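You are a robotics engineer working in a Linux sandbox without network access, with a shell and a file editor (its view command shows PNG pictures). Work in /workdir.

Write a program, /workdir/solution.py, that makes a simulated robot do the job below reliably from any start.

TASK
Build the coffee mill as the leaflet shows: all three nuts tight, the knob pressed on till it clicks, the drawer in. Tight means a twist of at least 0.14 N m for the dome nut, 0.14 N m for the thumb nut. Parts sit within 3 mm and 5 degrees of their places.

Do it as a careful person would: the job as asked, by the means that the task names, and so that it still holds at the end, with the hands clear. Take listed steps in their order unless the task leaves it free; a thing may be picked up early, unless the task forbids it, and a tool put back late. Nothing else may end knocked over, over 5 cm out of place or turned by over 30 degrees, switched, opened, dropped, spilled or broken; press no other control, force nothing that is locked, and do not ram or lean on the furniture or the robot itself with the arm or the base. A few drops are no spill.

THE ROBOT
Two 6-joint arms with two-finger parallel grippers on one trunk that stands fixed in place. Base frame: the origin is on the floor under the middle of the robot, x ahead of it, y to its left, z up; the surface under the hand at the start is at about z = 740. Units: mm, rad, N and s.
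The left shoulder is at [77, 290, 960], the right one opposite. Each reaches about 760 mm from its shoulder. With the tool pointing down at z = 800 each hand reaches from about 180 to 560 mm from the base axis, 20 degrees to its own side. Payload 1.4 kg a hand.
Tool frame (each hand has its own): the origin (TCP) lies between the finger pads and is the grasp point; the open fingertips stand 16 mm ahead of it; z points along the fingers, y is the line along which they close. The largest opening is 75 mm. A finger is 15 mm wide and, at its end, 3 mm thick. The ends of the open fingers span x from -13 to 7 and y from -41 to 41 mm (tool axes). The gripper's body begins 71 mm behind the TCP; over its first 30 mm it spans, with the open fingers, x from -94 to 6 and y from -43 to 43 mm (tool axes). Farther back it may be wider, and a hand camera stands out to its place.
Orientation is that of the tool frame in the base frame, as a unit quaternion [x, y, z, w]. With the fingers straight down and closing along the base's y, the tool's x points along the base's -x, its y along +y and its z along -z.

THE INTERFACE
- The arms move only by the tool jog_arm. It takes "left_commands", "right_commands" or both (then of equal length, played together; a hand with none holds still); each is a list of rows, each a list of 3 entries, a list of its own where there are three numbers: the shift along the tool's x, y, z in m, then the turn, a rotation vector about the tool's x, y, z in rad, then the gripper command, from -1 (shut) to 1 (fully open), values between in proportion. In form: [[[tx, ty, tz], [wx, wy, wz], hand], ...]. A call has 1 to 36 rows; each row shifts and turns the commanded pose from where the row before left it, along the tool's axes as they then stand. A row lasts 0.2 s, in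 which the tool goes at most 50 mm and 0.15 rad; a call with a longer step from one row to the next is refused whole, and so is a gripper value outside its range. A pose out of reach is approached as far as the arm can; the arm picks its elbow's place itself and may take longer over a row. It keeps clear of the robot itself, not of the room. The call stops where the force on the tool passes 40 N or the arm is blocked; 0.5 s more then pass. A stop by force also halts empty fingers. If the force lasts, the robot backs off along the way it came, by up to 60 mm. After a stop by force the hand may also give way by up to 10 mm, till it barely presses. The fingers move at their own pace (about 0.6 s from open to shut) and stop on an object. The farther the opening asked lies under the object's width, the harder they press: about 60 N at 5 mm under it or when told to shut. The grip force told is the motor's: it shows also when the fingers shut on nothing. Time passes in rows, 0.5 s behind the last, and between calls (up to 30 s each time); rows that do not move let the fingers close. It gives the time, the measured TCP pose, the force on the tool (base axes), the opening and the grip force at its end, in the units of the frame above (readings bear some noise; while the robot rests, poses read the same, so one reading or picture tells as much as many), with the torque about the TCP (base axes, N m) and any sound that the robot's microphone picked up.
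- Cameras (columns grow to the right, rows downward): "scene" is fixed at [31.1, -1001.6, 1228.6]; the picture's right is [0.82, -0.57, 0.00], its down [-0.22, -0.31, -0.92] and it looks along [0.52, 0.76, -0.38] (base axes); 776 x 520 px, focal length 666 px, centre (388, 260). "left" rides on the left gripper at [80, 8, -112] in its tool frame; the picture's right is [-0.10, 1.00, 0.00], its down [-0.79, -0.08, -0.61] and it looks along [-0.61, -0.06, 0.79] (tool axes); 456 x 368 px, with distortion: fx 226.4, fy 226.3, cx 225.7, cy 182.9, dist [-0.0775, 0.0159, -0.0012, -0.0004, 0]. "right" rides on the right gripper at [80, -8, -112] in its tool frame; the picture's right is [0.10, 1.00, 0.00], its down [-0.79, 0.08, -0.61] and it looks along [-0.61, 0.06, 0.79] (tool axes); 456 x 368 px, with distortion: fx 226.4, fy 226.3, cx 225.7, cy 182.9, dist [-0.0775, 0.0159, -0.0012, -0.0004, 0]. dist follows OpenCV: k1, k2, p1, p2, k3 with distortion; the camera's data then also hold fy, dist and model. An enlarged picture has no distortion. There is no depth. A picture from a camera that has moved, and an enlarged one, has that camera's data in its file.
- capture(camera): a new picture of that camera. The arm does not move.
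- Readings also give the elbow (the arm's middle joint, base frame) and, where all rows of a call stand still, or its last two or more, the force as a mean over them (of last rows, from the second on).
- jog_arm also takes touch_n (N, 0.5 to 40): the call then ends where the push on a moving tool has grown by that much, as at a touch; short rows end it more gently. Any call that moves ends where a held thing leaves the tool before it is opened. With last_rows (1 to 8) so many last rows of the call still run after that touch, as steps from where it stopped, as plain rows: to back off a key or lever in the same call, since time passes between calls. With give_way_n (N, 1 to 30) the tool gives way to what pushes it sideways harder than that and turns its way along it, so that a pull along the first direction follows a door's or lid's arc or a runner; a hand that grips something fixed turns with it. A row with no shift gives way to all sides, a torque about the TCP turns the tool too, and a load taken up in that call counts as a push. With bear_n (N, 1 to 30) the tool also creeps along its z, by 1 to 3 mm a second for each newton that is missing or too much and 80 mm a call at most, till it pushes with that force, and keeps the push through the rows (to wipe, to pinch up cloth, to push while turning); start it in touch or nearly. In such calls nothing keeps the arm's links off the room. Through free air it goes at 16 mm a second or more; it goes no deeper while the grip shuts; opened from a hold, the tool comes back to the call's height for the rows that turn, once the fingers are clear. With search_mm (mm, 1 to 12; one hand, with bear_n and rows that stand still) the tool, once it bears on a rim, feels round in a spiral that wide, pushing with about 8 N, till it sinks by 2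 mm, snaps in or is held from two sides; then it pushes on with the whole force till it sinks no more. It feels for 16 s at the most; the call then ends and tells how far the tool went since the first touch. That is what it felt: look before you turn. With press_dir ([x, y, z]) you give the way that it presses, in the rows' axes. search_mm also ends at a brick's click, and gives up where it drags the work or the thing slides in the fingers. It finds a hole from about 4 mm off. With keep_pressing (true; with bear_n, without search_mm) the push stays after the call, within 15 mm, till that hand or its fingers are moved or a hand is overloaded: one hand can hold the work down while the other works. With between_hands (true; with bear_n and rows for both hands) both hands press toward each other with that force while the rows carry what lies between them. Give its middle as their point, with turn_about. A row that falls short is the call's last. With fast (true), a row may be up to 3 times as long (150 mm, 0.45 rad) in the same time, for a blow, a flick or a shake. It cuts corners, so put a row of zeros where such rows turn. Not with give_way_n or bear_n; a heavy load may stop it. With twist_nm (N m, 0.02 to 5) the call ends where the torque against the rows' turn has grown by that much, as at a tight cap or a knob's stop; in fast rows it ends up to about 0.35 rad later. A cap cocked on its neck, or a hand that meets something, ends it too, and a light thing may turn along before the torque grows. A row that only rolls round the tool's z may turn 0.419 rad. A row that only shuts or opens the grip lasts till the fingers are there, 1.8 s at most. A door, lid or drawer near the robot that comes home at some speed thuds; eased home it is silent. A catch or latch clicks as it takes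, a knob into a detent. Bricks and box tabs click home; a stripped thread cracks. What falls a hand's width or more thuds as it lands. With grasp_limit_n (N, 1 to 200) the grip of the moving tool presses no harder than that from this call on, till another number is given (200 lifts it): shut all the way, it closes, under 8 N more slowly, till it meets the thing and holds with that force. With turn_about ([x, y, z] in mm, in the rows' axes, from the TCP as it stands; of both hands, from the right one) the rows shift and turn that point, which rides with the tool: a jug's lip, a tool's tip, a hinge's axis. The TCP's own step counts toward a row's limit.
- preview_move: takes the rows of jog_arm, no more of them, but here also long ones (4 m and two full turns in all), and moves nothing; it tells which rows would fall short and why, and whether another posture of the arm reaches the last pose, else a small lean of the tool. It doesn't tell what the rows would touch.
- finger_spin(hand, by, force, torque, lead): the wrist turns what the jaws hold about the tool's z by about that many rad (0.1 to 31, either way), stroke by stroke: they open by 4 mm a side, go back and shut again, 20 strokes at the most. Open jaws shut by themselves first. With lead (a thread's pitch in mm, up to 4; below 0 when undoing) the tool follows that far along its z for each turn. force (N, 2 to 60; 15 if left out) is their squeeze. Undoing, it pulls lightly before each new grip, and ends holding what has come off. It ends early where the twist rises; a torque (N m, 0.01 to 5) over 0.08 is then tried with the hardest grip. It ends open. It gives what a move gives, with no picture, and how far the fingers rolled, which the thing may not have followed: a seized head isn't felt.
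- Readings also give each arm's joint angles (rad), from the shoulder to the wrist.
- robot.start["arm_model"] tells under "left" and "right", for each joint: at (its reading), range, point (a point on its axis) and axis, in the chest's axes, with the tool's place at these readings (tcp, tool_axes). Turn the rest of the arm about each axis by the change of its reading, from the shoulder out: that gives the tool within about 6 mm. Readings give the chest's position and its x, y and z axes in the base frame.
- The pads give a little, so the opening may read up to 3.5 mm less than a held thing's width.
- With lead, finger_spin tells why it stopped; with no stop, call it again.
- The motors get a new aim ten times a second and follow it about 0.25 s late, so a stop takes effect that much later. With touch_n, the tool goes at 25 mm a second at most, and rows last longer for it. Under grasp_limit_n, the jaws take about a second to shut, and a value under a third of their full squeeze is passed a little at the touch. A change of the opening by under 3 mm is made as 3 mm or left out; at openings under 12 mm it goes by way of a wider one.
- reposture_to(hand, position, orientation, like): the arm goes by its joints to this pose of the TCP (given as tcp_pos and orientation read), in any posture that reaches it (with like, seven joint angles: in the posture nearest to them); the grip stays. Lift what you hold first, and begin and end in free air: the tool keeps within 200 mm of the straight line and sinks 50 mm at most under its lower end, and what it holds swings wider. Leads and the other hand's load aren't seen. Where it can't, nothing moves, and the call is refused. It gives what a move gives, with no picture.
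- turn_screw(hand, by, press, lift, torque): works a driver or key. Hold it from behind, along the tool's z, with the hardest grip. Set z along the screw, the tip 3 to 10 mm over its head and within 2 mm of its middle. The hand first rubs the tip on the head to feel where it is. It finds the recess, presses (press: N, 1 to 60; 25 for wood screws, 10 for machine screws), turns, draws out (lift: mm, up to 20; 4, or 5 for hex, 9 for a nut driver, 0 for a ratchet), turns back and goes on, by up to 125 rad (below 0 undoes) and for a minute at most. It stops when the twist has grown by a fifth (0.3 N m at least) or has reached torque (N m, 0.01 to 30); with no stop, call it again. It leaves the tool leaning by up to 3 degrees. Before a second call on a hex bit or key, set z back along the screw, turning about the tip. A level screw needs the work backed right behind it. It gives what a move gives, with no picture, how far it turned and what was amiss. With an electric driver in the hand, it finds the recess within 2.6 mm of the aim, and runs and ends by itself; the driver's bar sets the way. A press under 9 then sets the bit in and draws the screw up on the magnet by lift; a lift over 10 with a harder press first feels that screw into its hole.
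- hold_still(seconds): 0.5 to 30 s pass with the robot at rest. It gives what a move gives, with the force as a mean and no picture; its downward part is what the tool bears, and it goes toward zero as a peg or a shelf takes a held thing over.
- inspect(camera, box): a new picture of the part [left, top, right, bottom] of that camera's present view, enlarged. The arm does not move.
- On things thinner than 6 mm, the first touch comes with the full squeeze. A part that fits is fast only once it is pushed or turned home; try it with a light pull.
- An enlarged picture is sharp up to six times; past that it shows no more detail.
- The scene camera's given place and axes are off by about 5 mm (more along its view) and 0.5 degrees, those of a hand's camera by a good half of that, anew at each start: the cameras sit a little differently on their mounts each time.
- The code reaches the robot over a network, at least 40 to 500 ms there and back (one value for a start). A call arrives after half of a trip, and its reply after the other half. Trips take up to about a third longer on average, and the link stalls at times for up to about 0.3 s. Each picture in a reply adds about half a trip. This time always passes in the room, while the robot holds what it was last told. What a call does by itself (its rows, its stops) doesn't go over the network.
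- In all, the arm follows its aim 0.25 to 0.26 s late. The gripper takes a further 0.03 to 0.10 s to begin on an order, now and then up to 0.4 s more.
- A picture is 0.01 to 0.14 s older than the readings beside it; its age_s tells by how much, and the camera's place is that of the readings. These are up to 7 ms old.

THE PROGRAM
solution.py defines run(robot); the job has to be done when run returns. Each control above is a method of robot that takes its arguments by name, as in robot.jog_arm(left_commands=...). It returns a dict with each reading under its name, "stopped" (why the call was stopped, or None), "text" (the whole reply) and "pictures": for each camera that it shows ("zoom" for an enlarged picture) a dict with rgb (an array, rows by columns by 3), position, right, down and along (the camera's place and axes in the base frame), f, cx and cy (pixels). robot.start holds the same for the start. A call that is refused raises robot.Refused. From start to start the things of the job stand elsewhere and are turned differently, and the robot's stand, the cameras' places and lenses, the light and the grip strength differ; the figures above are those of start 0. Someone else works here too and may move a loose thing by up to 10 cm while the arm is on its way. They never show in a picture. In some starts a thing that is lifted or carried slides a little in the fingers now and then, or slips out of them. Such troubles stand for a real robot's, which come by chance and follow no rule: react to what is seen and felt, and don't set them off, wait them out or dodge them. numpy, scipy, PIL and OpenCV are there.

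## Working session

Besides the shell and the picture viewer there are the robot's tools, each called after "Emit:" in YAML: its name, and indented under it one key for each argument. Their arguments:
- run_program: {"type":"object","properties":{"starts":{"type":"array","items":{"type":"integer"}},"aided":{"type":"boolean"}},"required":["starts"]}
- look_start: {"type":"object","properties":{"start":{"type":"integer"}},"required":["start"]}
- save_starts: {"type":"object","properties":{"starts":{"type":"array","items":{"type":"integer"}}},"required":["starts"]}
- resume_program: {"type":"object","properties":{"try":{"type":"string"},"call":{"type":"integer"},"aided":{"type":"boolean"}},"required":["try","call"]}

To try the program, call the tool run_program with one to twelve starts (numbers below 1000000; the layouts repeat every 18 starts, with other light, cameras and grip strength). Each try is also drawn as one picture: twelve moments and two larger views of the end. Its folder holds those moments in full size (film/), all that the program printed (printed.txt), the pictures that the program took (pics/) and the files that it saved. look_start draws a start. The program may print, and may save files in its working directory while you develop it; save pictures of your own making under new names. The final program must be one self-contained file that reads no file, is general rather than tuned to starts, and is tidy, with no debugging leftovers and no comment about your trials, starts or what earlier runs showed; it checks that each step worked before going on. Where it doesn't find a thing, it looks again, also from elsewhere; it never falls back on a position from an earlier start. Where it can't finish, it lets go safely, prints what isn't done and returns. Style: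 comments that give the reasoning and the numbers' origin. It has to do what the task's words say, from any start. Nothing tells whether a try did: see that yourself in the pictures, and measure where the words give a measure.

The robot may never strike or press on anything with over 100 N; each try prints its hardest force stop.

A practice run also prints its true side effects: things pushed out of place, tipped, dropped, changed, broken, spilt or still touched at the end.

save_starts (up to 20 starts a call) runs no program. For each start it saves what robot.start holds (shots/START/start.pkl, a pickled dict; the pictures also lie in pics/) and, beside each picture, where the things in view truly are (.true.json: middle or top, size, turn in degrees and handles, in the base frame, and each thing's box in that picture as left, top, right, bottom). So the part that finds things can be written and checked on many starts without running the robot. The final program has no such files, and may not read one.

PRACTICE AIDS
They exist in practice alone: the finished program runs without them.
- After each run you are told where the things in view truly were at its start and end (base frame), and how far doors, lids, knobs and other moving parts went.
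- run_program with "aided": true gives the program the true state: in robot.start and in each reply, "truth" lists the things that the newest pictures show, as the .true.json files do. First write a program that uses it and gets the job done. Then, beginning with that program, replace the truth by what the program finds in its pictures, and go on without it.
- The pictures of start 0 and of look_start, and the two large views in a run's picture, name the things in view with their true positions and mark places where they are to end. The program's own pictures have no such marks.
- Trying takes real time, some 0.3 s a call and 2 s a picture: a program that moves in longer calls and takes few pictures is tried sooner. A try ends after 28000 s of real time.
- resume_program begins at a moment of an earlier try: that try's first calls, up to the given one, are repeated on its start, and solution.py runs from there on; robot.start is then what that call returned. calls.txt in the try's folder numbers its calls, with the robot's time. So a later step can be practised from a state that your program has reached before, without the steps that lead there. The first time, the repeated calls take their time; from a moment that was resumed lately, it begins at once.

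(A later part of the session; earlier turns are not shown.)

```bash
cd /workdir && export OMP_NUM_THREADS=1 OPENBLAS_NUM_THREADS=1; (timeout 200 python dev/mock.py 4 > /tmp/mock4.txt 2>&1 &) ; for d in runs/047_start*; do echo $d $(grep -o 'cpu [0-9]*' $d/out.txt | tail -1) $(grep '== end' $d/out.txt) $(ls $d/pics | wc -l) $(wc -l < $d/calls.txt) $(stat -c %y $d/out.txt | cut -c12-19) $(stat -c %w $d | cut -c12-19); done; cat src/10_geometry.py src/26_parts.py src/30_arm.py
```

```text
runs/047_start74 cpu 154 == end 1926.5 692 1245 00:24:04 23:04:49
runs/047_start76 cpu 56 == end 754.3 368 379 23:28:21 23:05:28
runs/047_start79 cpu 173 == end 2113.1 760 1320 00:26:20 23:06:11
runs/047_start80 cpu 154 == end 2273.8 720 1269 00:31:16 23:05:25
runs/047_start81 cpu 157 == end 1984.1 702 1223 00:23:19 23:06:08
runs/047_start82 cpu 154 == end 2191.9 684 1294 00:33:27 23:04:50
runs/047_start83 cpu 464 == end 1557.3 698 736 23:52:11 23:05:30
runs/047_start84 cpu 182 == end 2194.0 750 1271 00:28:18 23:06:10
runs/047_start85 cpu 191 == end 2305.8 678 1214 00:34:30 23:06:08
runs/047_start86 cpu 358 == end 1774.8 772 862 23:55:58 23:05:26
runs/047_start88 cpu 164 == end 2211.3 728 1254 00:33:14 23:04:49
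runs/047_start89 cpu 146 == end 2243.0 664 1264 00:33:51 23:04:49
from functools import cached_property, lru_cache
from itertools import combinations, groupby, product

import cv2
import numpy as np
from scipy.linalg import block_diag
from scipy.optimize import linear_sum_assignment
from scipy.spatial import ConvexHull
from scipy.spatial.transform import Rotation

TABLE = 740.0                       # height of the table top, from the task
EX, EY, EZ = np.eye(3)


class Trouble(Exception):
    """A step did not work out."""


# ---------------------------------------------------------------------------------------------
# Geometry. Poses are 4 x 4 matrices in mm; a small change of pose is (shift, rotation vector).
# ---------------------------------------------------------------------------------------------

def first(entry):
    return entry[0]


def rot(vector):
    return cv2.Rodrigues(np.asarray(vector, float))[0]


def rotvec(R):
    sine = np.array([R[2, 1] - R[1, 2], R[0, 2] - R[2, 0], R[1, 0] - R[0, 1]]) / 2
    size, cosine = norm(sine), (np.trace(R) - 1) / 2
    if cosine < -0.9:               # the sine says little about the axis near half a turn
        return Rotation.from_matrix(R).as_rotvec()
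    return sine * (np.arctan2(size, cosine) / size) if size > 1e-9 else sine


def norm(v):
    return np.linalg.norm(v, axis=-1)


def unit(v):
    return v / np.maximum(norm(v), 1e-9)[..., None]


def wrap(angle, period=2 * np.pi):
    return (angle + period / 2) % period - period / 2


def clockwise(start, end, back=0.5):
    """The turn from one heading to another, as a nut is tightened, or up to so far back."""
    return (start - end + back) % (2 * np.pi) - back


def pose(place=(0, 0, 0), R=np.eye(3)):
    T = np.eye(4)
    T[:3, :3], T[:3, 3] = R, place
    return T


def upright(x, y, z=TABLE, yaw=0.0):
    return pose((x, y, z), rot(EZ * yaw))


def inv(T):
    return pose(-T[:3, 3] @ T[:3, :3], T[:3, :3].T)


def apply(T, points):
    return np.asarray(points, float) @ T[:3, :3].T + T[:3, 3]


def shifted(T, shift):
    return pose(T[:3, 3] + shift, T[:3, :3])


def nudged(T, change):
    """T after a shift and a turn about its own origin, both in the outer axes."""
    return pose(T[:3, 3] + change[:3], rot(change[3:]) @ T[:3, :3])


def change_between(A, B):
    return np.r_[B[:3, 3] - A[:3, 3], rotvec(B[:3, :3] @ A[:3, :3].T)]


def yaw_of(T):
    return np.arctan2(T[1, 0], T[0, 0])


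def tilt_of(T):
    return np.arccos(np.clip(T[2, 2], -1, 1))


def heading(angle):
    return np.array([np.cos(angle), np.sin(angle), 0.0])


def hand_axes(yaw, lean=0.0):
    """Fingers down, leaning out towards the heading yaw, with the camera behind them."""
    return rot(EZ * yaw) @ rot(-EY * lean) @ np.diag([-1.0, 1.0, -1.0])


def lever(axes, pivots, point):
    """Change of a pose at the point (6 x n) for a unit turn about each of the axes."""
    return np.vstack([np.cross(axes, point - pivots).T, np.transpose(axes)])


def gently(count):
    """The parts of a way that so many steps reach, with a gentle start and end."""
    speeds = np.minimum(np.minimum(np.arange(count), np.arange(count)[::-1]) * 0.4 + 0.3, 1)
    return np.cumsum(speeds) / speeds.sum()


def slopes(function, steps):
    """Value and Jacobian of a function of a small change, by finite differences."""
    value = function(np.zeros(len(steps)))
    return value, np.stack([(function(d) - value) / d.sum() for d in np.diag(steps)], -1)


POSE_STEPS = np.array([1e-2] * 3 + [1e-4] * 3)


# ---------------------------------------------------------------------------------------------
# The mill's parts and the gripper. All sizes were measured in enlarged pictures, in mm. A part's
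# origin is at its foot and on its axis, and its z points up as in the finished mill.
# ---------------------------------------------------------------------------------------------

TOP = 88.0                          # of the box; its drawer opens towards -y
FLOOR = 12.5                        # of the drawer's opening
DEPTH = 116.0                       # of the drawer, behind its panel
STUDS = [(54.2, 54.2), (-54.2, -54.2)]
EARS = [(76.7, 0), (-76.7, 0)]          # the holes in the hopper's arms
PIN = (85, 0)                       # on the crank, for the knob
FORWARD = rot(EX * np.pi / 2).T     # lays a turned body along -y

SHAPES = {
    "box": Shape(("brown", block(74, 74, (3.2, FLOOR))), ("brown", block(69.8, 69.8, (FLOOR, 78.5))),
                 ("brown", block(73, 73, (78.5, TOP))),
                 *[("steel", rod(3, TOP, 104, at)) for at in STUDS],
                 lines=[circle(20, TOP), rectangle(51.2, [-69.8], (FLOOR + 0.1, 51)),
                        rectangle(40.5, [-69.8], (55.4, 72.8))]),
    "spindle": Shape(("dark", rod(3, 0, 7.2)), ("dark", turned((14.7, 7.2), (7, 31.3))),
                     ("steel", rod(4.9, 31.3, 120.6)), ("steel", rod(4.3, 120.6, 128.5)),
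                     ("steel", turned((2.9, 128.5), (2.9, 133.7), (2.1, 134.5)))),
    "ring burr": Shape(("dark", rod(19.2, 0, 20.8)), ("dark", rod(27, 20.8, 23.8)),
                       ("dark", turned((19.6, 23.8), (19.6, 31.5), (18.6, 33))),
                       lines=[circle(16, 33), circle(16.3, 0)]),
    "hopper": Shape(("red", rod(26, 4, 14)), ("red", turned((26, 14), (42.6, 36), (42.6, 44.6))),
                    ("red", rod(10.1, 32.5, 63)), ("red", block(70, 10, (2, 7))),
                    *[("red", rod(11.8, 0, 8, at)) for at in EARS],
                    lines=[circle(39.6, 44.6), circle(5.5, 63),
                           *[circle(3.7, 8, at) for at in EARS]]),
    "thumb nut": Shape(("brass", rod(10.9, 0.8, 11)), lines=[circle(10.5, 12), circle(3.4, 12)]),
    "lid": Shape(("brass", rod(44.1, 0, 1.7)), ("brass", rod(15.5, 5.7, 16)),
                 lines=[circle(10.6, 16)]),
    "sleeve": Shape(("black", rod(8.9, 0, 12)), lines=[circle(5.8, 11.8)]),
    "setting ring": Shape(("steel", rod(17.2, 0.7, 7.3)), lines=[circle(16.6, 8), circle(5.65, 7.3)]),
    "crank": Shape(("black", block(10.9, 10.9, (0, 7.8))), ("black", block((10.9, 77), 6, (1, 7.2))),
                   ("black", rod(10.6, 0, 8.2, PIN)), ("steel", rod(2.9, 8.2, 24, PIN)),
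                   lines=[rectangle(3.9, 3.9, [7.8])]),
    "dome nut": Shape(("steel", rod(10.9, 0.8, 9.6)), ("steel", turned((9, 11), (6.6, 16), (1, 18)))),
    "knob": Shape(("wood", rod(9.1, 0, 18)),
                  ("wood", turned((9.1, 18), (15, 23), (15, 33.5), (13, 36.5), (6.5, 39)))),
    "drawer": Shape(("wood", block(49.4, (0, DEPTH), (0, 35.2))), ("brown", block(55.2, (-8, 0), (1.2, 41))),
                    ("steel", rod(8.8, 18, 28, (0, 21.5)) @ FORWARD),
                    ("steel", rod(5, 8, 18, (0, 21.5)) @ FORWARD),
                    lines=[rectangle(45.8, (3.6, DEPTH - 3.6), [35.2])]),
    "stand": Shape(("wood", rod(28, 0, 12)), lines=[circle(4, 12)]),
    # Details of the box and of the spindle that are measured by themselves.
    "front": Shape(("brass", block(40.5, (-71, -70.8), (55.4, 72.8))),
                   lines=[rectangle(51.2, [-70.8], (FLOOR + 1, 51))]),
    "studs": Shape(*[("steel", rod(3, TOP + 1, 104, at)) for at in STUDS]),
    "stud": Shape(("steel", rod(2.9, 96.5, 104))),
    "square": Shape(("steel", np.vstack([block(3.6, 3.6, (120.6, 126)), block(3, 3, [128.5])])),
                    ("steel", turned((2.9, 128.5), (2.9, 133.7), (2.1, 134.5)))),
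}

# The robot's platform, its post and the columns of its arms, in the base frame.
TRUNK = Shape(("black", block((-200, 170), 430, (790, 865))), ("black", rod(70, 865, 1600, (-47, 0))),
              *[("black", rod(60, 865, 1010, (60, y))) for y in (300, -300)])
TIP = 16.0                          # the fingertips stand so far ahead of the TCP


@lru_cache(maxsize=None)
def gripper(opening, whole=False):
    """The hand in its tool frame, whole with the camera. The fingers are triangles that widen away from the camera."""
    inner = opening / 2
    levels = [block((back, 6), (inner, inner + thick), [z]) for back, thick, z in
              [(-6, 3, TIP), (-31, 8, -12), (-58, 15, -33), (-96, 21, -47), (-96, 24, -71)]]
    fingers = [np.vstack(levels[k:k + 2]) * [1, side, 1] for k in range(4) for side in (1, -1)]
    body = [block((-96, 7), 46, (-95, -60)), block((-78, -10), 34, (-210, -95))]
    camera = [block((68, 102), 24, (-140, -98)), block((-10, 68), 20, (-140, -120))]
    return Shape(*[("black", corners) for corners in fingers + body + whole * camera])


def fingertips(opening):
    """The fingers' ends exactly as the hand camera sees them; only their outer edges count."""
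    end = np.vstack([block(5.75, (0.05, 2.9), [15.5]), block((-27.5, 5.75), [0.05], [-12.5]),
                     [[5.75, 7.9, -12.5], [-27.5, 5.9, -12.5]]]) + [0, opening / 2, 0]
    shape = Shape(("black", end), ("black", end * [1, -1, 1]))
    real = np.any(shape.ends[..., 2] > 0, 1)
    shape.ends, shape.sides, shape.sharp = shape.ends[real], shape.sides[real], ~real[real]
    return shape


# ---------------------------------------------------------------------------------------------
# The arms
# ---------------------------------------------------------------------------------------------

class Chain:
    """An arm's kinematics as the robot tells them: a turning base, three joints that bend in one
    plane, a wrist that swings sideways, and the roll."""

    JOINTS = [0, 1, 3, 4, 5, 6]     # the third of the seven listed joints is locked

    def __init__(self, start, side):
        model = start["arm_model"][side]
        chest = np.array(start["chest position"])
        self.zero = np.array(model["at"])[self.JOINTS]
        self.low, self.high = np.array(model["range"])[self.JOINTS].T
        self.pivots = np.array(model["point"])[self.JOINTS] + chest
        self.axes = unit(np.array(model["axis"])[self.JOINTS])
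        self.tool = pose(model["tcp"] + chest,
                         Rotation.from_matrix(np.transpose(model["tool_axes"])).as_matrix())
        self.twists = np.zeros((6, 4, 4))
        self.twists[:, :3, :3] = np.cross(np.eye(3), self.axes[:, None])
        self.twists[:, :3, 3] = np.cross(self.pivots, self.axes)
        self.base = self.pivots[0]
        self.sense = np.sign(self.axes[0, 2])       # which way the base joint counts
        along = np.linalg.lstsq(np.c_[self.axes[5], -self.axes[4]],
                                self.pivots[4] - self.pivots[5], rcond=None)[0][0]
        self.wrist = apply(inv(self.tool), self.pivots[5] + along * self.axes[5])  # last two meet
        self.shoulder = np.array([norm((self.pivots[1] - self.base)[:2]), self.pivots[1, 2]])
        self.lengths = norm(np.diff([*self.pivots[1:4], apply(self.tool, self.wrist)], axis=0))
        self.origin = np.zeros(6)
        self.origin = self.zero - self.solve(self.tool)

    def links(self, q):
        """How the base and each link have moved (7 poses), for one set of angles or an array."""
        angles = (q - self.zero)[..., None, None]
        steps = (np.eye(4) + np.sin(angles) * self.twists
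                 + (1 - np.cos(angles)) * (self.twists @ self.twists))
        links = [np.broadcast_to(np.eye(4), steps[..., 0, :, :].shape)]
        for j in range(6):
            links.append(links[-1] @ steps[..., j, :, :])
        return np.stack(links, -3)

    def frames(self, q):
        """The tool's pose, and each joint's axis and pivot."""
        links = self.links(q)
        R, t = links[..., :6, :3, :3], links[..., :6, :3, 3]
        return (links[..., 6, :, :] @ self.tool, np.einsum("...ij,...j->...i", R, self.axes),
                np.einsum("...ij,...j->...i", R, self.pivots) + t)

    def forward(self, q):
        return self.links(q)[..., 6, :, :] @ self.tool

    def jacobian(self, q):
        T, axes, pivots = self.frames(q)
        return lever(axes, pivots, T[:3, 3])

    def solve(self, T):
        """Joint angles, elbow up, for a pose or an array of poses; NaN where out of reach."""
        wrist = T[..., :3, :3] @ self.wrist + T[..., :3, 3]
        flat = wrist[..., :2] - self.base[:2]
        yaw = np.arctan2(flat[..., 1], flat[..., 0])
        out = np.stack([np.cos(yaw), np.sin(yaw), 0 * yaw], -1)
        left = np.cross(EZ, out)
        x, z = T[..., :3, 0], T[..., :3, 2]
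        lean = np.arctan2(np.sum(z * out, -1), -z[..., 2])
        swing = np.arcsin(np.clip(np.sum(z * left, -1), -1, 1))
        back = -out * np.cos(lean)[..., None] - EZ * np.sin(lean)[..., None]
        roll = np.arctan2(np.sum(np.cross(back, x) * z, -1), np.sum(back * x, -1))
        upper, fore, last = self.lengths
        r = norm(flat) - self.shoulder[0] - last * np.sin(lean)
        h = wrist[..., 2] - self.shoulder[1] + last * np.cos(lean)
        span = np.hypot(r, h)
        with np.errstate(invalid="ignore"):
            bend = np.arccos((span ** 2 - upper ** 2 - fore ** 2) / (2 * upper * fore))
        stoop = np.arctan2(r, h) - np.arctan2(fore * np.sin(bend), upper + fore * np.cos(bend))
        return self.origin + np.stack([self.sense * yaw, stoop, bend, np.pi - lean - stoop - bend,
                                       -self.sense * swing, self.sense * roll], -1)

    def margin(self, q):
        """How far the joints are from their stops. With the elbow within 0.38 rad of straight, the
        hand wanders by centimetres from its readings, so that counts as a stop."""
        room = np.minimum(q - self.low, self.high - q)
        room[..., 2] = np.minimum(room[..., 2], q[..., 2] - self.origin[2] - 0.38)
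        room[..., 1] = np.minimum(room[..., 1], q[..., 1] + 0.65)      # or the hand meets the shoulder
        return np.nan_to_num(room.min(-1), nan=-1.0)


class Drift:
    """Learns how the hand's true pose differs from its readings: a Gaussian process over joint
    offsets, sag, backlash and a crooked base, with a smooth rest. The sizes of these terms were
    measured with the hand cameras."""

    OFFSETS = np.array([0.003, 0.01, 0.003, 0.04, 0.03, 0.04])      # rad
    SAG = np.array([0, 0.0016, 0, 0.025, 0.026, 0])                 # rad per N m of a 1 kg hand
    BACKLASH = np.array([0.0023, 0.0008, 0, 0.0002, 0.0003, 0.0012])
    REST = np.diag(np.square([0.35] * 3 + [0.001] * 3))
    NOISE = np.diag(np.square([0.2] * 3 + [0.0007] * 3))
< truncated lines 316-356 >
...      if self.weights is None:
            return usual
        return usual + features @ self.weights + self.nearness(q[None], self.qs)[0] @ self.rests


class Arm:
    """One arm, moved to true poses in spite of its soft joints.

    Each joint sticks until its command is a friction band ahead of it. So commands are led by that
    band in the direction each joint has to go. The robot takes only relative rows, so the command
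    it holds is tracked here, and corrected, like the band, by how far the joints really went.
    The joints' figures were measured by moving them to and fro, with and without a load."""

    BAND = np.array([0.006, 0.021, 0.017, 0.014, 0.015, 0.017])     # rad, typical lag of each joint
    SCATTER = np.array([0.003, 0.006, 0.006, 0.004, 0.003, 0.004])  # rad, from stick and slip
    STIFFNESS = np.array([80, 80, 70, 10, 10, 10]) * 1000.0         # N mm per rad
    PULSE = np.array([1.0, 1.0, 1.0, 1.7, 1.7, 1.7])    # extra height of a pulse for each rad to go
    OPEN = 75.0
    load_point = np.zeros(3)        # where the load acts, in the tool's frame

    def __init__(self, robot, side):
        self.robot, self.side = robot, side
        self.chain = Chain(robot.start, side)
        self.drift = Drift(self.chain)
        self.slack = np.zeros(6)        # the side each joint's backlash is on, -1 to 1
        self.opening = self.OPEN        # as commanded, in mm
        self.read(robot.start)
        self.command = self.q.copy()
        self.lift = np.zeros(6)         # what is added to the command to bear the load
        self.band = self.BAND.copy()
        self.breakaway = 1.2 * np.c_[self.BAND, self.BAND]          # backwards, forwards
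        self.doubt = np.array([np.diag([b / 2, b / 6]) ** 2 for b in self.BAND])    # command, band
        self.mount = inv(self.told) @ View(robot.start["pictures"][side]).given     # of the camera
        self.bias = np.zeros(6)         # what the last picture adds to the drift, here and now
        self.held = None                # the thing in the fingers
        self.hold = None                # its pose in the tool's frame
        self.grasp = None               # how it was taken
        self.gripped = 0.0              # the opening when the fingers had closed on it
        self.load = 0.0                 # N that the arm bears, or below 0 presses down with

    def read(self, reply):
        def value(name):
            return reply[f"{self.side}_{name}"]

        self.reply = reply
        self.q = np.array(value("joint angles"))[Chain.JOINTS]
        told = pose(value("tcp_pos"), Rotation.from_quat(value("orientation")).as_matrix())
        # Angles and pose are both rounded, so each counts by the size of its steps.
        scale = 1 / np.array([0.15] * 3 + [0.002] * 3)
        self.q += np.linalg.lstsq(
            np.vstack([self.chain.jacobian(self.q) * scale[:, None], np.eye(6) / 0.002]),
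            np.r_[change_between(self.chain.forward(self.q), told) * scale, np.zeros(6)], None)[0]
        self.told = self.chain.forward(self.q)
        self.width = value("grip_width")
        self.force, self.torque = np.array(value("wrist_force")), np.array(value("wrist_torque"))

    @property
    def T(self):
        """The tool's true pose."""
        return self.true_pose(self.q)

    def true_pose(self, q):
        return nudged(self.chain.forward(q), self.drift.error(q, self.slack) + self.bias)

    def angles(self, T, margin=0.02):
        """The joint readings at which the tool truly stands at T."""
        q = self.chain.solve(T)
        if np.isnan(q).any():
            q = self.chain.solve(shifted(T, 15 * unit(self.chain.pivots[1] - T[:3, 3])))
        for _ in range(3):
            if np.isnan(q).any():
                break
            q = q + np.linalg.solve(self.chain.jacobian(q), change_between(self.true_pose(q), T))
        if self.chain.margin(q) < margin:
            raise Trouble(f"a pose is out of the {self.side} arm's reach")
        return q

    def reaches(self, T):
        """Whether the tool truly gets to T, with something to spare for a correction."""
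        try:
            self.angles(T, 0.06)
        except Trouble:
            return False
        return True

    def body(self, q):
        """The links and the hand, roughly."""
        T, _, pivots = self.chain.frames(q)
        links = [np.vstack(pivots[k:k + 2, None] + block(52, 52, 52)) for k in (1, 2, 3)]
        hand = [apply(T, corners) for corners in gripper(self.OPEN, True).solids]
        return Shape(*[("black", corners) for corners in links + hand])

    def bones(self, q):
        """Points along the middle of the upper arm, the forearm, the wrist and the hand (4 x 8)."""
        T, _, pivots = self.chain.frames(q)
        joints = np.array([*pivots[1:4], apply(T, self.chain.wrist), T[:3, 3]])
        return np.linspace(joints[:-1], joints[1:], 8, axis=1)

    def levers(self, q, point):
        """How a point of the tool, given in its frame, moves with each joint (3 x 6)."""
        T, axes, pivots = self.chain.frames(q)
        return lever(axes, pivots, apply(T, point))[:3]

    def lift_at(self, q):
        return self.load * self.levers(q, self.load_point)[2] / self.STIFFNESS

    def lost_track(self):
        """After a stop the command is only known to be nearby."""
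        self.command, self.lift = self.q.copy(), np.zeros(6)
        self.doubt[:, 0, 0] = (1.5 * self.BAND) ** 2
        self.doubt[:, 0, 1] = self.doubt[:, 1, 0] = 0

    def rows(self, commands, pace):
        """Rows through the joint commands, split where a step would be over the limits."""
        q = self.command + self.lift
        rows, at = [], self.chain.forward(q)
        grip = float(np.clip(2 * self.opening / self.OPEN - 1, -1, 1))
        for goal in commands:
            whole = inv(at) @ self.chain.forward(goal)
            count = int(max(norm(whole[:3, 3]) / 45, norm(rotvec(whole[:3, :3])) / 0.135) / pace) + 1
            for part in np.linspace(q, goal, count + 1)[1:]:
                to = self.chain.forward(part)
                step = inv(at) @ to
                rows.append([(step[:3, 3] / 1000).tolist(), rotvec(step[:3, :3]).tolist(), grip])
                at = to
            q = goal
        return rows

    def play(self, commands, free=True, surely=False, **options):
        """Command the joints through a list of angles; gives why the robot stopped, or None.

        With free, the arm should touch nothing, so its lag tells of the command and the band.
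        With surely, it is so far from all things that even an unlikely lag is believed."""
        lifts = np.array([self.lift_at(q) for q in commands])
        commands = np.clip(commands + lifts, self.chain.low + 0.002, self.chain.high - 0.002) - lifts
        rows, start = self.rows(commands + lifts, 3 if options.get("fast") else 1), self.q
        for first in range(0, len(rows), 36):
            self.read(self.robot.jog_arm(**{f"{self.side}_commands": rows[first:first + 36]},
                                         **options))
            if self.reply["stopped"]:
                break
        expected, way = start, np.zeros(6)
        for command in commands:
            step = np.clip(expected, command - self.band, command + self.band) - expected
            expected, way = expected + step, np.where(step != 0, np.sign(step), way)
        moved = self.q - start
        far = np.abs(commands - start).max(0) > 2.5 * self.band + 0.01
        self.slack = np.where(far, way, np.clip(self.slack + moved / 0.0015, -1, 1))
        self.lift = lifts[-1]
        if self.reply["stopped"] or "out of reach" in self.reply["text"]:
            self.lost_track()
            return self.reply["stopped"] or "out of reach"
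        self.doubt[:, 0, 0] += (0.002 * np.abs(commands[-1] - self.command).max()) ** 2 + 0.0004 ** 2
        self.command = commands[-1].copy()
        if free:
            self.learn_lag(commands, expected, way, moved, surely)
        return None

    def learn_lag(self, commands, expected, way, moved, surely):
        """A Kalman filter for each joint on its command and its band."""
        for j in range(6):
            sign = way[j] or (np.sign(moved[j]) if abs(moved[j]) > 0.003 else 0)
            if not sign:
                continue
            if not way[j]:          # it slipped although its command seemed inside the band
                expected[j] = sign * ((sign * commands[:, j]).max() - self.band[j])
            h, P, surprise = np.array([1.0, -sign]), self.doubt[j], self.q[j] - expected[j]
            if surprise ** 2 > 4 ** 2 * (h @ P @ h + self.SCATTER[j] ** 2):
                if not surely:
                    continue
                P = P + np.diag([surprise ** 2, 0])
            gain = P @ h / (h @ P @ h + self.SCATTER[j] ** 2)
            correction = gain * surprise
            self.command[j] += correction[0]
            self.band[j] = np.clip(self.band[j] + correction[1], *self.BAND[j] * np.array([0.5, 1.6]))
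            self.doubt[j] = P - np.outer(gain, h @ P) + np.diag([0, (self.BAND[j] / 80) ** 2])

    def bear(self, load):
        """Take up a weight, or below 0 press down, by degrees: at once it would count as blocked."""
        for self.load in np.linspace(self.load, load, int(abs(load - self.load) / 3) + 2)[1:]:
            stopped = self.play([self.command], False)
        return stopped

    def push(self, force):
        """Press down with a force and let up again, all in one call; gives whether it clicked."""
        extra = -force * self.levers(self.q, self.load_point)[2] / self.STIFFNESS
        self.play([self.command + part * extra for part in
                   (0.2, 0.4, 0.6, 0.75, 0.9, 1, 1, 1, 1, 0.75, 0.5, 0.25, 0)], False)
        return any(sound in self.reply["text"] for sound in ("click", "snap"))

    def led(self, path):
        """The commands that drag the joints along a path."""
        path = np.array(path)
        ahead = path[np.minimum(np.arange(len(path)) + 1, len(path) - 1)]
        behind = np.vstack([self.q, self.q, path])[:len(path)]
        return path + self.band * np.clip((ahead - behind) / 0.002, -1, 1)

    def follow(self, path, **options):
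        """Go along a path of joint angles, one a row, then ease the joints so they don't creep."""
        commands = self.led(path)
        rest = path[-1] + 0.2 * (commands[-1] - path[-1])
        return self.play([*commands, commands[-1], commands[-1], rest], **options)

    def line_to(self, T, speed):
        """Joint angles along a straight line to T, at a speed in mm/s."""
        start = self.T
        change = change_between(start, T)
        count = int(max(norm(change[:3]), 200 * norm(change[3:])) / (0.2 * speed)) + 1
        return [self.angles(nudged(start, change * (i + 1) / count), 0.0) for i in range(count)]

    def arc_to(self, start, centre, angle, step, lead=0.0):
        """Joint angles for turning from the pose start about a vertical axis, as on a thread."""
        parts = gently(int(abs(angle) / step) + 3)
        return [self.angles(pose(centre + EZ * lead * angle * part / (2 * np.pi), rot(EZ * angle * part))
                            @ shifted(start, -centre), 0.0) for part in parts]

    def sweep_to(self, stations, pace=1.0):
        """Joint angles through the stations, gently started and ended."""
        stations = np.array([self.q, *stations])
        fine = np.vstack([self.q] + [np.linspace(a, b, 9)[1:]
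                                     for a, b in zip(stations, stations[1:])])
        poses = self.chain.forward(fine)
        changes = np.array([change_between(a, b) for a, b in zip(poses, poses[1:])])
        # In rows, at a little under the 50 mm and 0.15 rad that a row may take.
        cost = np.r_[0, np.cumsum(np.maximum(norm(changes[:, :3]) / 42,
                                             norm(changes[:, 3:]) / 0.125) + 1e-6)] / pace
        at = gently(int(cost[-1]) + 3) * cost[-1]
        return np.transpose([np.interp(at, cost, column) for column in fine.T])

    def nudge(self, steps):
        """Move joints by a few mrad. Pulled steadily, a joint breaks loose with a jump of about
        10 mrad; a short pulse past its breakaway lag moves it less."""
        way = np.sign(steps) * (np.abs(steps) > 0.0008)
        index, start = (np.arange(6), (way > 0).astype(int)), self.q
        peak = start + way * (self.breakaway[index] + self.PULSE * np.abs(steps))
        self.play([np.where(way, peak, self.command), np.where(way, start + steps, self.command)], False)
        short = way * (steps - (self.q - start))
        stuck = short > 0.7 * np.abs(steps)
        self.breakaway[index] += np.where(stuck, 0.003, np.clip(0.6 * self.PULSE * short, -0.005, 0.003))
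        self.breakaway = np.clip(self.breakaway, 0.3 * self.BAND[:, None], 2.5 * self.BAND[:, None])

    def steps_to(self, point, target):
        """The steps of shoulder and wrist that take a point of the tool to a target nearby."""
        steps, joints = np.zeros(6), [1, 3, 4]
        steps[joints] = np.linalg.solve(self.levers(self.q, point)[:, joints],
                                        target - apply(self.T, point))
        return steps

    def inch(self, T, point, turn):
        """One nudge towards T: with all joints if the tool is askew by about turn, else with three."""
        askew = norm(change_between(self.T, T)[3:]) > 0.85 * turn
        self.nudge(self.angles(T) - self.q if askew else self.steps_to(point, apply(T, point)))

    def settle(self, T, within=1.2, point=(0, 0, 0), turn=0.018, tries=8):
        """Bring the tool to T, until the given point of it is within so many mm."""
        for _ in range(tries):
            miss = norm(apply(T, point) - apply(self.T, point))
            if miss < within and norm(change_between(self.T, T)[3:]) < turn:
                return True
            if miss > 6:
                self.follow([self.angles(T)], free=False)
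                if norm(apply(T, point) - apply(self.T, point)) > 12:       # something is in the way
                    break
            else:
                self.inch(T, point, turn)
        return False

    def creep(self, T, point, turn=0.025, way=-EZ):
        """Bring the tool to T in small steps that keep the given point of it in line with the way."""
        least, stuck = np.inf, 0
        for _ in range(40):
            miss = apply(T, point) - apply(self.T, point)
            left = miss @ way
            if left < 0.5:
                return True
            if left < least - 0.3:
                least, stuck, breakaway = left, 0, self.breakaway.copy()
            if stuck == 5:
                break
            step = np.interp(norm(miss - left * way), [0.4, 1.2], [2.0, 0.7]) + 0.4 * stuck
            self.inch(shifted(T, -max(left - step, 0) * way), point, turn)
            stuck += 1
        self.breakaway = breakaway          # it wasn't friction that held the joints
        return False
```

```bash
cd /workdir && cat src/50_plan.py src/68_seats.py src/70_job.py src/80_run.py
```

```text
# ---------------------------------------------------------------------------------------------
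# Things, grasps, and room to move
# ---------------------------------------------------------------------------------------------

class Thing:
    seat = None                     # its pose on the box, once it lies on that
    home = False                    # whether it was seen to sit as it should
    fallen = False                  # then it may lie any way up

    def __init__(self, name, T=None):
        self.name, self.T = name, T
        self.mistakes = []          # where it was thought to be, but a closer look didn't show it
        self.tried = []             # the arms and grasps that have failed to take it

    @property
    def shape(self):
        return SHAPES[self.name]

    @property
    def middle(self):
        return apply(self.T, self.shape.middle)

    @property
    def upset(self):
        """The entry of UPSET for the way it lies, if it has to be turned over."""
        return next((entry for entry in UPSET.get(self.name, []) if any(entry[0])
                     and resting(self.name, entry[0])[2, :3] @ self.T[2, :3] > 0.99), None)

    def lay(self, turn=None, yaw=0.0):
        """Its pose if it lay on the table where it is, turned on by yaw."""
        return upright(*self.middle[:2], TABLE, yaw_of(self.T) + yaw) @ resting(self.name, turn)


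LYING = {"spindle": 95, "knob": 76}     # these rest on their sides, tipped by so many degrees
# How else a part may come to rest after a fall, as a turn in degrees; and a place where it can be
# pinched along that turn's axis, with its width there.
UPSET = {"ring burr": [((tilt, 0, 0), (0, 0, 22.3), 54) for tilt in (69.5, 180)],
         "thumb nut": [((90, 0, 0), (0, 0, 6), 21.5)],
         "sleeve": [((90, 0, 0), (0, 0, 6), 17.8)],
         "setting ring": [((90, 0, 0), (0, 0, 4), 34)],
         "crank": [((90, 0, 0), (*PIN, 18), 5.8), ((-90, 0, 0), (*PIN, 18), 5.8),
                   ((0, -170, 0), (30, 0, 4), 12)],
         "dome nut": [((tilt, 0, 0), (0, 0, 6), 21.5) for tilt in (90, 124)],
         "knob": [((tilt, 0, 0), (0, 0, 28), 30) for tilt in (0, 180)]}
ALIKE = {"box": 1, "hopper": 2, "crank": 1, "drawer": 1}        # turns that look the same; else round
WEIGHT = {"box": 7.5, "hopper": 2.5, "ring burr": 1.4, "spindle": 0.9, "lid": 1.0, "drawer": 0.8,
          "crank": 0.6, "setting ring": 0.45, "thumb nut": 0.3, "dome nut": 0.35}   # N, as the arm feels them


@lru_cache(maxsize=None)
def resting(name, turn=None):
    """A part's pose on the plane z = 0, with its middle over the origin; as usual, or so turned."""
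    shape, R = SHAPES[name], rot(np.radians(turn or (LYING.get(name, 0), 0, 0)))
    return pose([*-(R @ shape.middle)[:2], -(shape.corners @ R.T)[:, 2].min(initial=0)], R)


def is_round(name, T):
    """Whether a part at T looks the same from all sides."""
    return name not in ALIKE and abs(T[2, 2]) > 0.95


def turns(count):
    return np.array([pose(R=rot(EZ * 2 * np.pi * k / count)) for k in range(count)])


def beside(lane, points):
    """How far points lie outside of what the box sweeps on its way through the poses; below 0 inside."""
    out = np.abs((points[..., :2] - lane[:, None, :2, 3]) @ lane[:, :2, :2]) - 74
    return (norm(np.maximum(out, 0)) + np.minimum(out.max(-1), 0)).min(0)


def crowding(lane, points, margin):
    """How far the box on its way comes into a margin round the points, unless it starts that near."""
    return max((np.minimum(margin, beside(lane[:1], points) - 1) - beside(lane, points)).max(), 0)


def lane_to(start, via, site):
    """Poses for the box, some 12 mm apart: through the places via to the site, and there a turn."""
    stops = np.array([(*place[:2], yaw_of(start)) for place in (start[:3, 3], *via, site[:3, 3])])
    stops = np.vstack([stops, stops[-1] + wrap(yaw_of(site) - yaw_of(start)) * EZ])
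    steps = [np.linspace(a, b, int(norm((b - a) * [1, 1, 120]) / 12), endpoint=False)
             for a, b in zip(stops, stops[1:])]
    return np.array([upright(x, y, TABLE, yaw) for x, y, yaw in np.vstack([*steps, stops[-1]])])


class Grasp:
    """A hold on a resting part, round the vertical through a point of the part.

    The fingers reach down to the height low, and lean towards the heading (in degrees)."""

    def __init__(self, name, point, low, towards, lean, width, spare=9.0, cost=0.0, turn=None, roll=0):
        rest, towards, lean = resting(name, turn), np.radians(towards), np.radians(lean)
        R = hand_axes(towards, lean)
        # This point of the pads has the most pad round it; the finger's corner lies deeper.
        pad = np.array([2 * np.sin(lean), 0, TIP - 3])
        deeper = (6 - abs(pad[0])) * abs(np.sin(lean)) + 3 * np.cos(lean)
        self.T = inv(rest) @ pose([*apply(rest, point)[:2], low + deeper] - R @ pad, R @ rot(EZ * np.radians(roll)))
        self.name, self.width, self.cost = name, width, cost
        self.opening = min(round(width + 2 * spare), Arm.OPEN)


def round_grasps(name, low, width, leans=(0, 15, 30, 40, 47), spare=9.0):
    return [Grasp(name, (0, 0, 0), low, 0, lean, width, spare, abs(lean) / 30) for lean in leans]


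AXIS = (0, 0, 0)
GRASPS = {
    # One finger in the hole and one outside: the box is too wide for the jaws.
    "box": [Grasp("box", 46.5 * heading(np.radians(side)), TOP - 9, side + way, lean, 53.7,
                  cost=lean / 45)
            for side in (0, 90, 180, 270) for way in (90, -90) for lean in (0, 15, 30, 40, 48)],
    # Slanting towards the lower end, so that the hand slants from above once the part is upright.
    "spindle": [Grasp("spindle", (0, 0, 98), 1.5, towards, lean, 9.8, cost=abs(lean - 42) / 30)
                for towards, leans in ((90, (0, 20, 35, 45)), (-90, (0, 20, 35, 45))) for lean in leans],
    "knob": [Grasp("knob", (0, 0, 28), 7, towards, lean, 30, cost=abs(lean - 42) / 30)
             for towards, leans in ((-90, (0, 20, 35, 45)), (90, (0, 20, 35, 45))) for lean in leans],
    "ring burr": round_grasps("ring burr", 26.5, 39.2, (-15, 0, 20, 35, 45, 53)),
    "hopper": [Grasp("hopper", AXIS, 49, towards, lean, 20.2, cost=lean / 45)
               for towards in range(0, 180, 30) for lean in (0, 15, 30, 45, 55, 62)],
    "thumb nut": round_grasps("thumb nut", 3.5, 21.5, spare=7),
    "lid": round_grasps("lid", 5, 31),
    "sleeve": round_grasps("sleeve", 2, 17.8),
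    "setting ring": round_grasps("setting ring", 1.5, 34),
    "dome nut": round_grasps("dome nut", 3.2, 21.5, spare=7),
    "crank": [Grasp("crank", (30, 0, 0), 1.2, towards, lean, 12, cost=lean / 45)
              for towards in (0, 180) for lean in (0, 15, 30, 45)],
    # By one of the walls; the front one is taken beside its knob.
    "drawer": [Grasp("drawer", (x, y, 0), 23, towards + way, lean, width, 7, cost=lean / 45)
               for x, y, towards, width in [(24, -2.2, 0, 11.6), (-24, -2.2, 0, 11.6), (47.6, 45, 90, 4),
                                            (-47.6, 45, 90, 4), (0, DEPTH - 1.8, 0, 4)]
               for way in (0, 180) for lean in (0, 15, 30, 45)],
}


# For what lies too far out for those, and only to bring it nearer. The spindle is taken askew,
# and swings into line as the fingers close.
ROUGH = {
    "spindle": [Grasp("spindle", (0, 0, z), low, towards + askew, lean, width, 13, 3 + abs(askew) / 20)
                for z, low, width in ((11, 9, 27), (45, 4, 10), (112, 1.5, 10)) for towards in (90, -90)
                for askew in range(-45, 46, 15) for lean in (40, 47, 50)],
    "crank": [Grasp("crank", (*PIN, 0), 11, towards, lean, 5.8, cost=3)
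              for towards in range(0, 360, 30) for lean in (30, 40, 50)],
    "knob": [Grasp("knob", (0, 0, 28), 7, towards + askew, 45, 30, 12, 3 + abs(askew) / 20)
             for towards in (90, -90) for askew in range(-75, 91, 15)],
    "hopper": [Grasp("hopper", AXIS, 51, towards, 67, 20.2, cost=3) for towards in range(0, 180, 30)]
    + [Grasp("hopper", -39 * heading(np.radians(towards)), 33, towards, lean, 9, cost=6, roll=90)     # by the near rim
       for towards in range(0, 180, 15) for lean in (50, 60)],
    # The flatter the hand, the higher it has to take hold, or its camera would meet the table.
    **{name: [Grasp(name, AXIS, low, 0, lean, width, cost=3)] for name, low, lean, width in [
        ("ring burr", 28.5, 57.5, 39.2), ("thumb nut", 6.5, 50, 21.5), ("lid", 11.8, 52, 31),
        ("sleeve", 6.5, 50, 17.8), ("setting ring", 3, 48, 34), ("dome nut", 5, 49, 21.5)]},
}


class Bench:
    """What stands on the table, and where the hands can go between it."""

    ROOMY = 10.0                    # mm; more room than this makes nothing safer

    def __init__(self, arms):
        self.arms = arms
        self.things = []

    def named(self, name):
        return [thing for thing in self.things if thing.name == name]

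    def room(self, shape, T, but=()):
        return min([shape.gap(T, thing.shape, thing.T) for thing in self.things if thing not in but]
                   + [TRUNK.gap(np.eye(4), shape, T)])

    def solids(self, but=(), looking=None, whole=True):
        """The things and the hands, but for the one that is looking, as (shape, pose)."""
        return ([(thing.shape, thing.T) for thing in self.things if thing not in but]
                + [(gripper(round(arm.width), whole), arm.T) for arm in self.arms if arm is not looking])

    def headroom(self, arm, tools):
        """The least room round a hand and its load at each pose, also over the table."""
        others = self.solids([arm.held], arm)
        for tool in tools:
            bodies = [(gripper(round(arm.opening), True), tool)]
            if arm.held:
                bodies.append((arm.held.shape, tool @ arm.hold))
            yield min(min(apply(T, shape.knots)[:, 2].min() - TABLE, TRUNK.gap(np.eye(4), shape, T),
                          self.arm_room(arm, tool), *(shape.gap(T, *other) for other in others))
                      for shape, T in bodies)

    def arm_room(self, arm, tool):
        """Between the mill and the forearm and wrist, which are about 70 mm thick."""
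        points = arm.bones(arm.chain.solve(tool))[1:3].reshape(-1, 3)
        points = points[points[:, 2] < TABLE + 290]
        return min([np.inf] + [thing.shape.distance(thing.T, points).min() - 35 for thing in self.things
                               if len(points) and (thing.seat is not None or thing.name == "box")])

    def apart(self, arm, q):
        """How near the middle lines of the two arms come, but for those of the two hands.

        At about 140 mm the robot holds an arm back, whichever way it is to go."""
        other = self.arms[arm is self.arms[0]]
        gaps = norm(arm.bones(q)[:, :, None, None] - other.bones(other.q))
        return min(gaps[:2].min(), gaps[:, :, :2].min())

    @staticmethod
    def exits(arm, q):
        """Ways up from some joint angles, each as its cost and stations: by raising the shoulder,
        if need be after going straight up or straight back."""
        T = arm.true_pose(q)
        for shift in (0 * EZ, 50 * EZ, 130 * EZ, -80 * T[:3, 2]):
            tools = [shifted(T, part * shift) for part in (0.5, 1) if shift.any()]
            if all(map(arm.reaches, tools)):
                stations = [q, *map(arm.angles, tools)]
                for lift in (0, 0.06, 0.14, 0.25, 0.45, 0.75):
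                    if lift == 0 or stations[-1][1] - lift > -0.65:
                        yield lift + norm(shift) / 150, stations + [stations[-1] - np.eye(6)[1] * lift]

    def route(self, arm, goal, wanted):
        """Joint stations to the goal, with the wanted room round the hand and its load."""
        ends = [arm.true_pose(q) for q in (arm.q, goal)]
        rooms = list(self.headroom(arm, ends))
        apart = min(165, self.apart(arm, arm.q) - 3, self.apart(arm, goal) - 3)

        @lru_cache(maxsize=None)
        def fine(*q):       # only near its ends may the way be as narrow as they are
            tool = arm.true_pose(np.array(q))
            need = [room - 2 + max(norm((tool - end)[:3, 3]) - 25, 0) / 6 for room, end in zip(rooms, ends)]
            return next(self.headroom(arm, [tool])) >= min(wanted, *need) and self.apart(arm, np.array(q)) > apart

        def free(stations):     # tested at about every 25 mm that the hand goes
            return all(fine(*q) for a, b in zip(stations, stations[1:]) for q in np.linspace(
                a, b, int(norm((b - a) * [450, 450, 400, 250, 180, 100]) / 25) + 2)[1:])

        pairs = product(self.exits(arm, arm.q), self.exits(arm, goal))
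        for (_, out), (_, back) in sorted(pairs, key=lambda pair: pair[0][0] + pair[1][0]):
            if free(out) and free(back) and free([out[-1], back[-1]]):
                return out[1:] + back[::-1]
        return None

    def holds(self, arm, thing, places, grasps, approach):
        """For each grasp that works on the thing at one of the places: its cost and that place.

        The hand has to reach the part there, and also after the shift approach."""
        tools = places[None] @ np.array([grasp.T for grasp in grasps])[:, None]
        before = tools + (pose(approach) - np.eye(4))
        margins = np.minimum(*(arm.chain.margin(arm.chain.solve(T)) for T in (tools, before)))
        # The readings are off by a few degrees, so the joints need that much to spare.
        costs = np.where(margins > 0.07, 0.1 / np.clip(margins, 0.07, 0.35), np.inf)
        costs += 0.1 * np.abs(np.nan_to_num(arm.chain.solve(tools)[..., 5]))
        if places[..., 2, 3].min(initial=np.inf) > TABLE + 40:      # on the mill, the other hand wants to watch
            away = unit((tools[..., :3, 3] - arm.chain.base * [1, -1, 1]) * [1, 1, 0])
            costs += 5 * np.maximum(np.sum(tools[..., :3, 2] * away, -1) - 0.3, 0)
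        found = {}
        for grasp, row, poses in zip(grasps, costs, tools):
            hand = gripper(grasp.opening, True)
            best = (np.inf, None)
            for k in np.argsort(row):
                if row[k] >= best[0]:
                    break
                corners = apply(poses[k], hand.knots)[:, 2] - TABLE
                if corners.min() < -1 or corners[hand.knots[:, 2] < -40].min() < 6:
                    continue
                way = [shifted(poses[k], part * approach) for part in (0, 0.3, 1)]
                room = min(self.arm_room(arm, way[0]), *(self.room(hand, T, [thing]) for T in way))
                if room > 1.5 and arm.reaches(way[0]) and arm.reaches(way[-1]):
                    roofed = self.room(hand, shifted(way[-1], 70 * EZ), [thing]) < 0
                    best = min(best, (row[k] + max(self.ROOMY / room - 1, 0) / 2 + roofed, places[k]), key=first)
            if best[1] is not None:
                found[grasp] = best
        return found


# ---------------------------------------------------------------------------------------------
# The finished mill: heights over the table
# ---------------------------------------------------------------------------------------------

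SEATS = {"spindle": 50.5, "ring burr": 67.2, "hopper": TOP, "thumb nut": 96.0, "lid": 133.2,
         "sleeve": 151.2, "setting ring": 163.3, "crank": 171.3, "dome nut": 179.3, "knob": 179.3}
SPINDLE_TOP = 185.0
STUD_TOP = 104.0
SHOULDERS = 16.0                    # under its tip the spindle steps out twice within so many mm
BOSS = 32.5                         # where the hopper's bore begins, over its foot
LID_BORE = 2.5                      # and the lid's
THREADED = {"hopper": BOSS, "lid": LID_BORE, "sleeve": 0, "setting ring": 0}    # these slide on the spindle


def seats_of(name, count=24, yaw=0.0):
    return pose(SEATS[name] * EZ, rot(EZ * yaw)) @ turns(count)


PITCH = 1.0                         # mm a turn, of all three threads
LOOSE = 36                          # an opening that clears a nut by 7 mm a side
NUT_WIDTHS = (17.0, 20.6)           # as the jaws read it, over flats or corners; the crank's hub is wider
TIGHT = 0.36                        # N m: twice what is asked, as the reading is good to 0.05 or so
PIN_LENGTH = 16.0

STEADY = [Grasp("crank", (*PIN, 0), 11, 180 + aside, lean, 5.8, 13, abs(aside - 15) / 90 + (75 - lean) / 12)
          for aside in range(-45, 76, 15) for lean in (55, 65, 70, 75)]
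# At this lean the wrist stands straight over the fingertips, so pressing doesn't bend it.
PRESS = Grasp("knob", AXIS, 22, 0, 10, 30, turn=(0, 0, 0))


# ---------------------------------------------------------------------------------------------
# The job
# ---------------------------------------------------------------------------------------------

class Job(Hands):
    """The leaflet's steps. The left hand builds; the right one passes things, watches and holds."""

    clicked = False                 # whether the knob was heard to snap on

    def part(self, name):
        """The loose part of that name; the one that is fitted, if none is loose."""
        things = [thing for thing in self.stock if thing.name == name]
        thing = min(things, key=lambda thing: (thing.seat is not None, thing.T is None))
        if thing.T is None:
            if thing.fallen and name in ("ring burr", *THREADED):       # then it may be on the spindle
                thing.seat = pose(SEATS[name] * EZ)
            raise Trouble(f"the {name} was not found")
        return thing

    # Step 1. The box stands too far out for a hand to turn the nuts, so it is drawn nearer.

    def sites(self):
        """Near enough to spin the nuts from straight above, with both studs equally far away, and
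        within the right hand's reach as well. Each comes with its cost."""
        for reach, bearing in product(range(310, 411, 10), np.radians(range(-50, 11, 3))):
            site = upright(*(self.left.chain.base + reach * heading(bearing))[:2], TABLE, bearing - 3 * np.pi / 4)
            if self.eyes.map.inside(apply(site, block(74, 74, [0]))).min() > 0:
                yield max(reach - 365, 0) / 8 + abs(reach - 350) / 20 + abs(site[1, 3] - 135) / 20, site

    def plan_lane(self, sites):
        """Choose the box's way, round the stand; gives the loose things that lie in it."""
        box, best = self.part("box"), (np.inf, None, None)
        outlines = {thing: thinned(apply(thing.T, thing.shape.wire) * [1, 1, 0], 8)
                    for thing in self.bench.things if thing is not box}
        here = box.T[:3, 3]
        detours = [[]] + [[here + aside * heading(angle), here + aside * heading(angle) - onward * EX]
                          for aside in (60, 110, 160) for onward in (0, 140)
                          for angle in np.radians(range(90, 271, 15))]
        ways = [(cost + (norm(np.diff([here, *via, site[:3, 3]], axis=0)).sum() - norm(site[:3, 3] - here)) / 60
                 + len(via) / 8, via, site) for cost, site in sites for via in detours
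                if not via or via[-1][0] > site[0, 3]]
        for cost, via, site in sorted(ways, key=first):
            if cost > best[0]:
                break
            lane = lane_to(box.T, via, site)
            for stand in self.bench.named("stand"):
                # It is screwed down, so the box would tip over it; the drawer must pass it too.
                cost += crowding(np.array([*lane, site @ pose(-150 * EY)]), outlines[stand], 22) ** 2 / 20
                cost += 3 * crowding(lane, outlines[stand], 10)
            if cost < best[0] and self.eyes.map.inside(lane[:, :3, 3]).min() > 50:
                crowd = [thing for thing, points in outlines.items() if thing.name != "stand" and (
                    crowding(lane, points, 12) or beside(lane[-1:], points).min() < 0.7 * self.ELBOW_ROOM)]
                best = min(best, (cost + len(crowd), lane, crowd), key=first)
        if best[1] is None:
            raise Trouble("there is no room for the mill within reach")
        _, self.lane, crowd = best
        return crowd

    def longest_haul(self):
        """The arm and grasp that take the box farthest along its lane, and the poses on the way."""
        hauls = [(1, None, None, None)]
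        for (arm, grasp), (cost, _) in self.picks(self.part("box")).items():
            tools = self.lane @ grasp.T
            fine = [arm.chain.margin(q) > 0.1 and TRUNK.gap(np.eye(4), gripper(grasp.opening, True), tool) > 15
                    for q, tool in zip(arm.chain.solve(tools), tools)]
            count = np.argmin(fine + [False])
            hauls.append((count - min(3 * cost, count / 2), arm, grasp, self.lane[:count]))
        _, arm, grasp, way = max(hauls, key=first)
        if arm is None:
            raise Trouble("no grasp was found for the box")
        return arm, grasp, way

    def haul(self, box, arm, grasp, way):
        """Slide the box along; bearing part of its weight eases the pull on the soft wrist."""
        if self.take(arm, box, grasp):
            arm.bear(0.4 * WEIGHT["box"])
            path = [arm.angles(T @ inv(arm.hold), 0.0) for T in way]
            stopped = arm.follow(arm.sweep_to(path, 0.3), free=False)
            self.note("hauled", arm, way[-1] @ inv(arm.hold), stopped)
            # The soft arm stays some centimetres behind, so it is sent on by as much.
            lag = change_between(arm.T, way[-1] @ inv(arm.hold)) * [1, 1, 0, 0, 0, 1]
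            beyond = nudged(way[-1] @ inv(arm.hold), lag)
            if not stopped and norm(lag) < 40 and arm.reaches(beyond):
                arm.follow(arm.sweep_to([arm.angles(beyond)], 0.2), free=False)
                self.note("hauled", arm, way[-1] @ inv(arm.hold))
            arm.play([arm.q], False)        # take the strain out before the fingers open
            self.release(arm)
            self.rise(arm, 70)
            box.T = upright(*box.T[:2, 3], TABLE, yaw_of(box.T))
            self.find_again(box, [self.eyes.look(arm)])

    def set_box(self):
        box = self.part("box")
        crowd = self.plan_lane(list(self.sites()))
        site = self.lane[-1]
        self.note("site", site, [thing.name for thing in crowd])
        slack = 15                  # mm off the site that will do; more with each haul
        for _ in range(16):
            # What is easiest to take goes first, and makes room for the rest.
            if not any(map(self.move_aside, sorted(crowd, key=lambda thing: -beside(self.lane[:1], thing.middle[None])))):
                if any(crowding(self.lane, apply(thing.T, thing.shape.knots), 2) for thing in crowd):
                    raise Trouble("no room could be made for the box")
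                if norm(change_between(site, box.T) * [1, 1, 0, 0, 0, 120]) < slack:
                    self.lane = box.T[None]
                    return
                self.haul(box, *self.longest_haul())
                slack += 5
            crowd = self.plan_lane([(0, site)])
        raise Trouble("the box could not be brought within reach")

    # The whole

    def steps(self):
        """Each step as its name and what does it."""
        def part(name, put_on):
            return name, lambda: self.see_to(name, put_on)

        return [("box", self.set_box), part("spindle", self.set_spindle), part("ring burr", self.set_burr),
                part("hopper", self.set_hopper),
                ("first thumb nut", lambda: self.set_thumb_nut(STUDS[0])),
                ("second thumb nut", lambda: self.set_thumb_nut(STUDS[1])),
                part("lid", self.set_lid), part("sleeve", self.slip_on), part("setting ring", self.slip_on),
                part("crank", self.set_crank), ("dome nut", self.set_dome_nut), ("knob", self.press_knob),
                ("drawer", self.set_drawer), ("closing of the drawer", self.shut_drawer)]

    def start_afresh(self):
        """With empty hands, and a new look at everything."""
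        for move, arm in product((self.let_go, self.park), self.arms[::-1]):
            if self.bench.things:
                move(arm)
        self.take_stock()

    def attempt(self, step):
        """Gives whether the step has worked out, in a few tries."""
        for tries in range(6):
            try:
                if tries or not self.bench.things:
                    self.start_afresh()
                step()
                return True
            except (Trouble, self.robot.Refused, ValueError) as trouble:
                self.note("trouble")
                print(f"Trying again: {trouble}.")
        return False

    def retire(self):
        for move, arm in product((self.let_go, self.park), self.arms[::-1]):
            try:
                move(arm)
            except (Trouble, self.robot.Refused, ValueError) as trouble:
                print(f"While drawing the hands back: {trouble}.")


def run(robot):
    job = Job(robot)
    steps = job.steps()
    while steps and job.attempt(steps[0][1]):
        del steps[0]
    job.retire()
    print("Not done: " + ", ".join(name for name, _ in steps) if steps else "The mill is built.")
```

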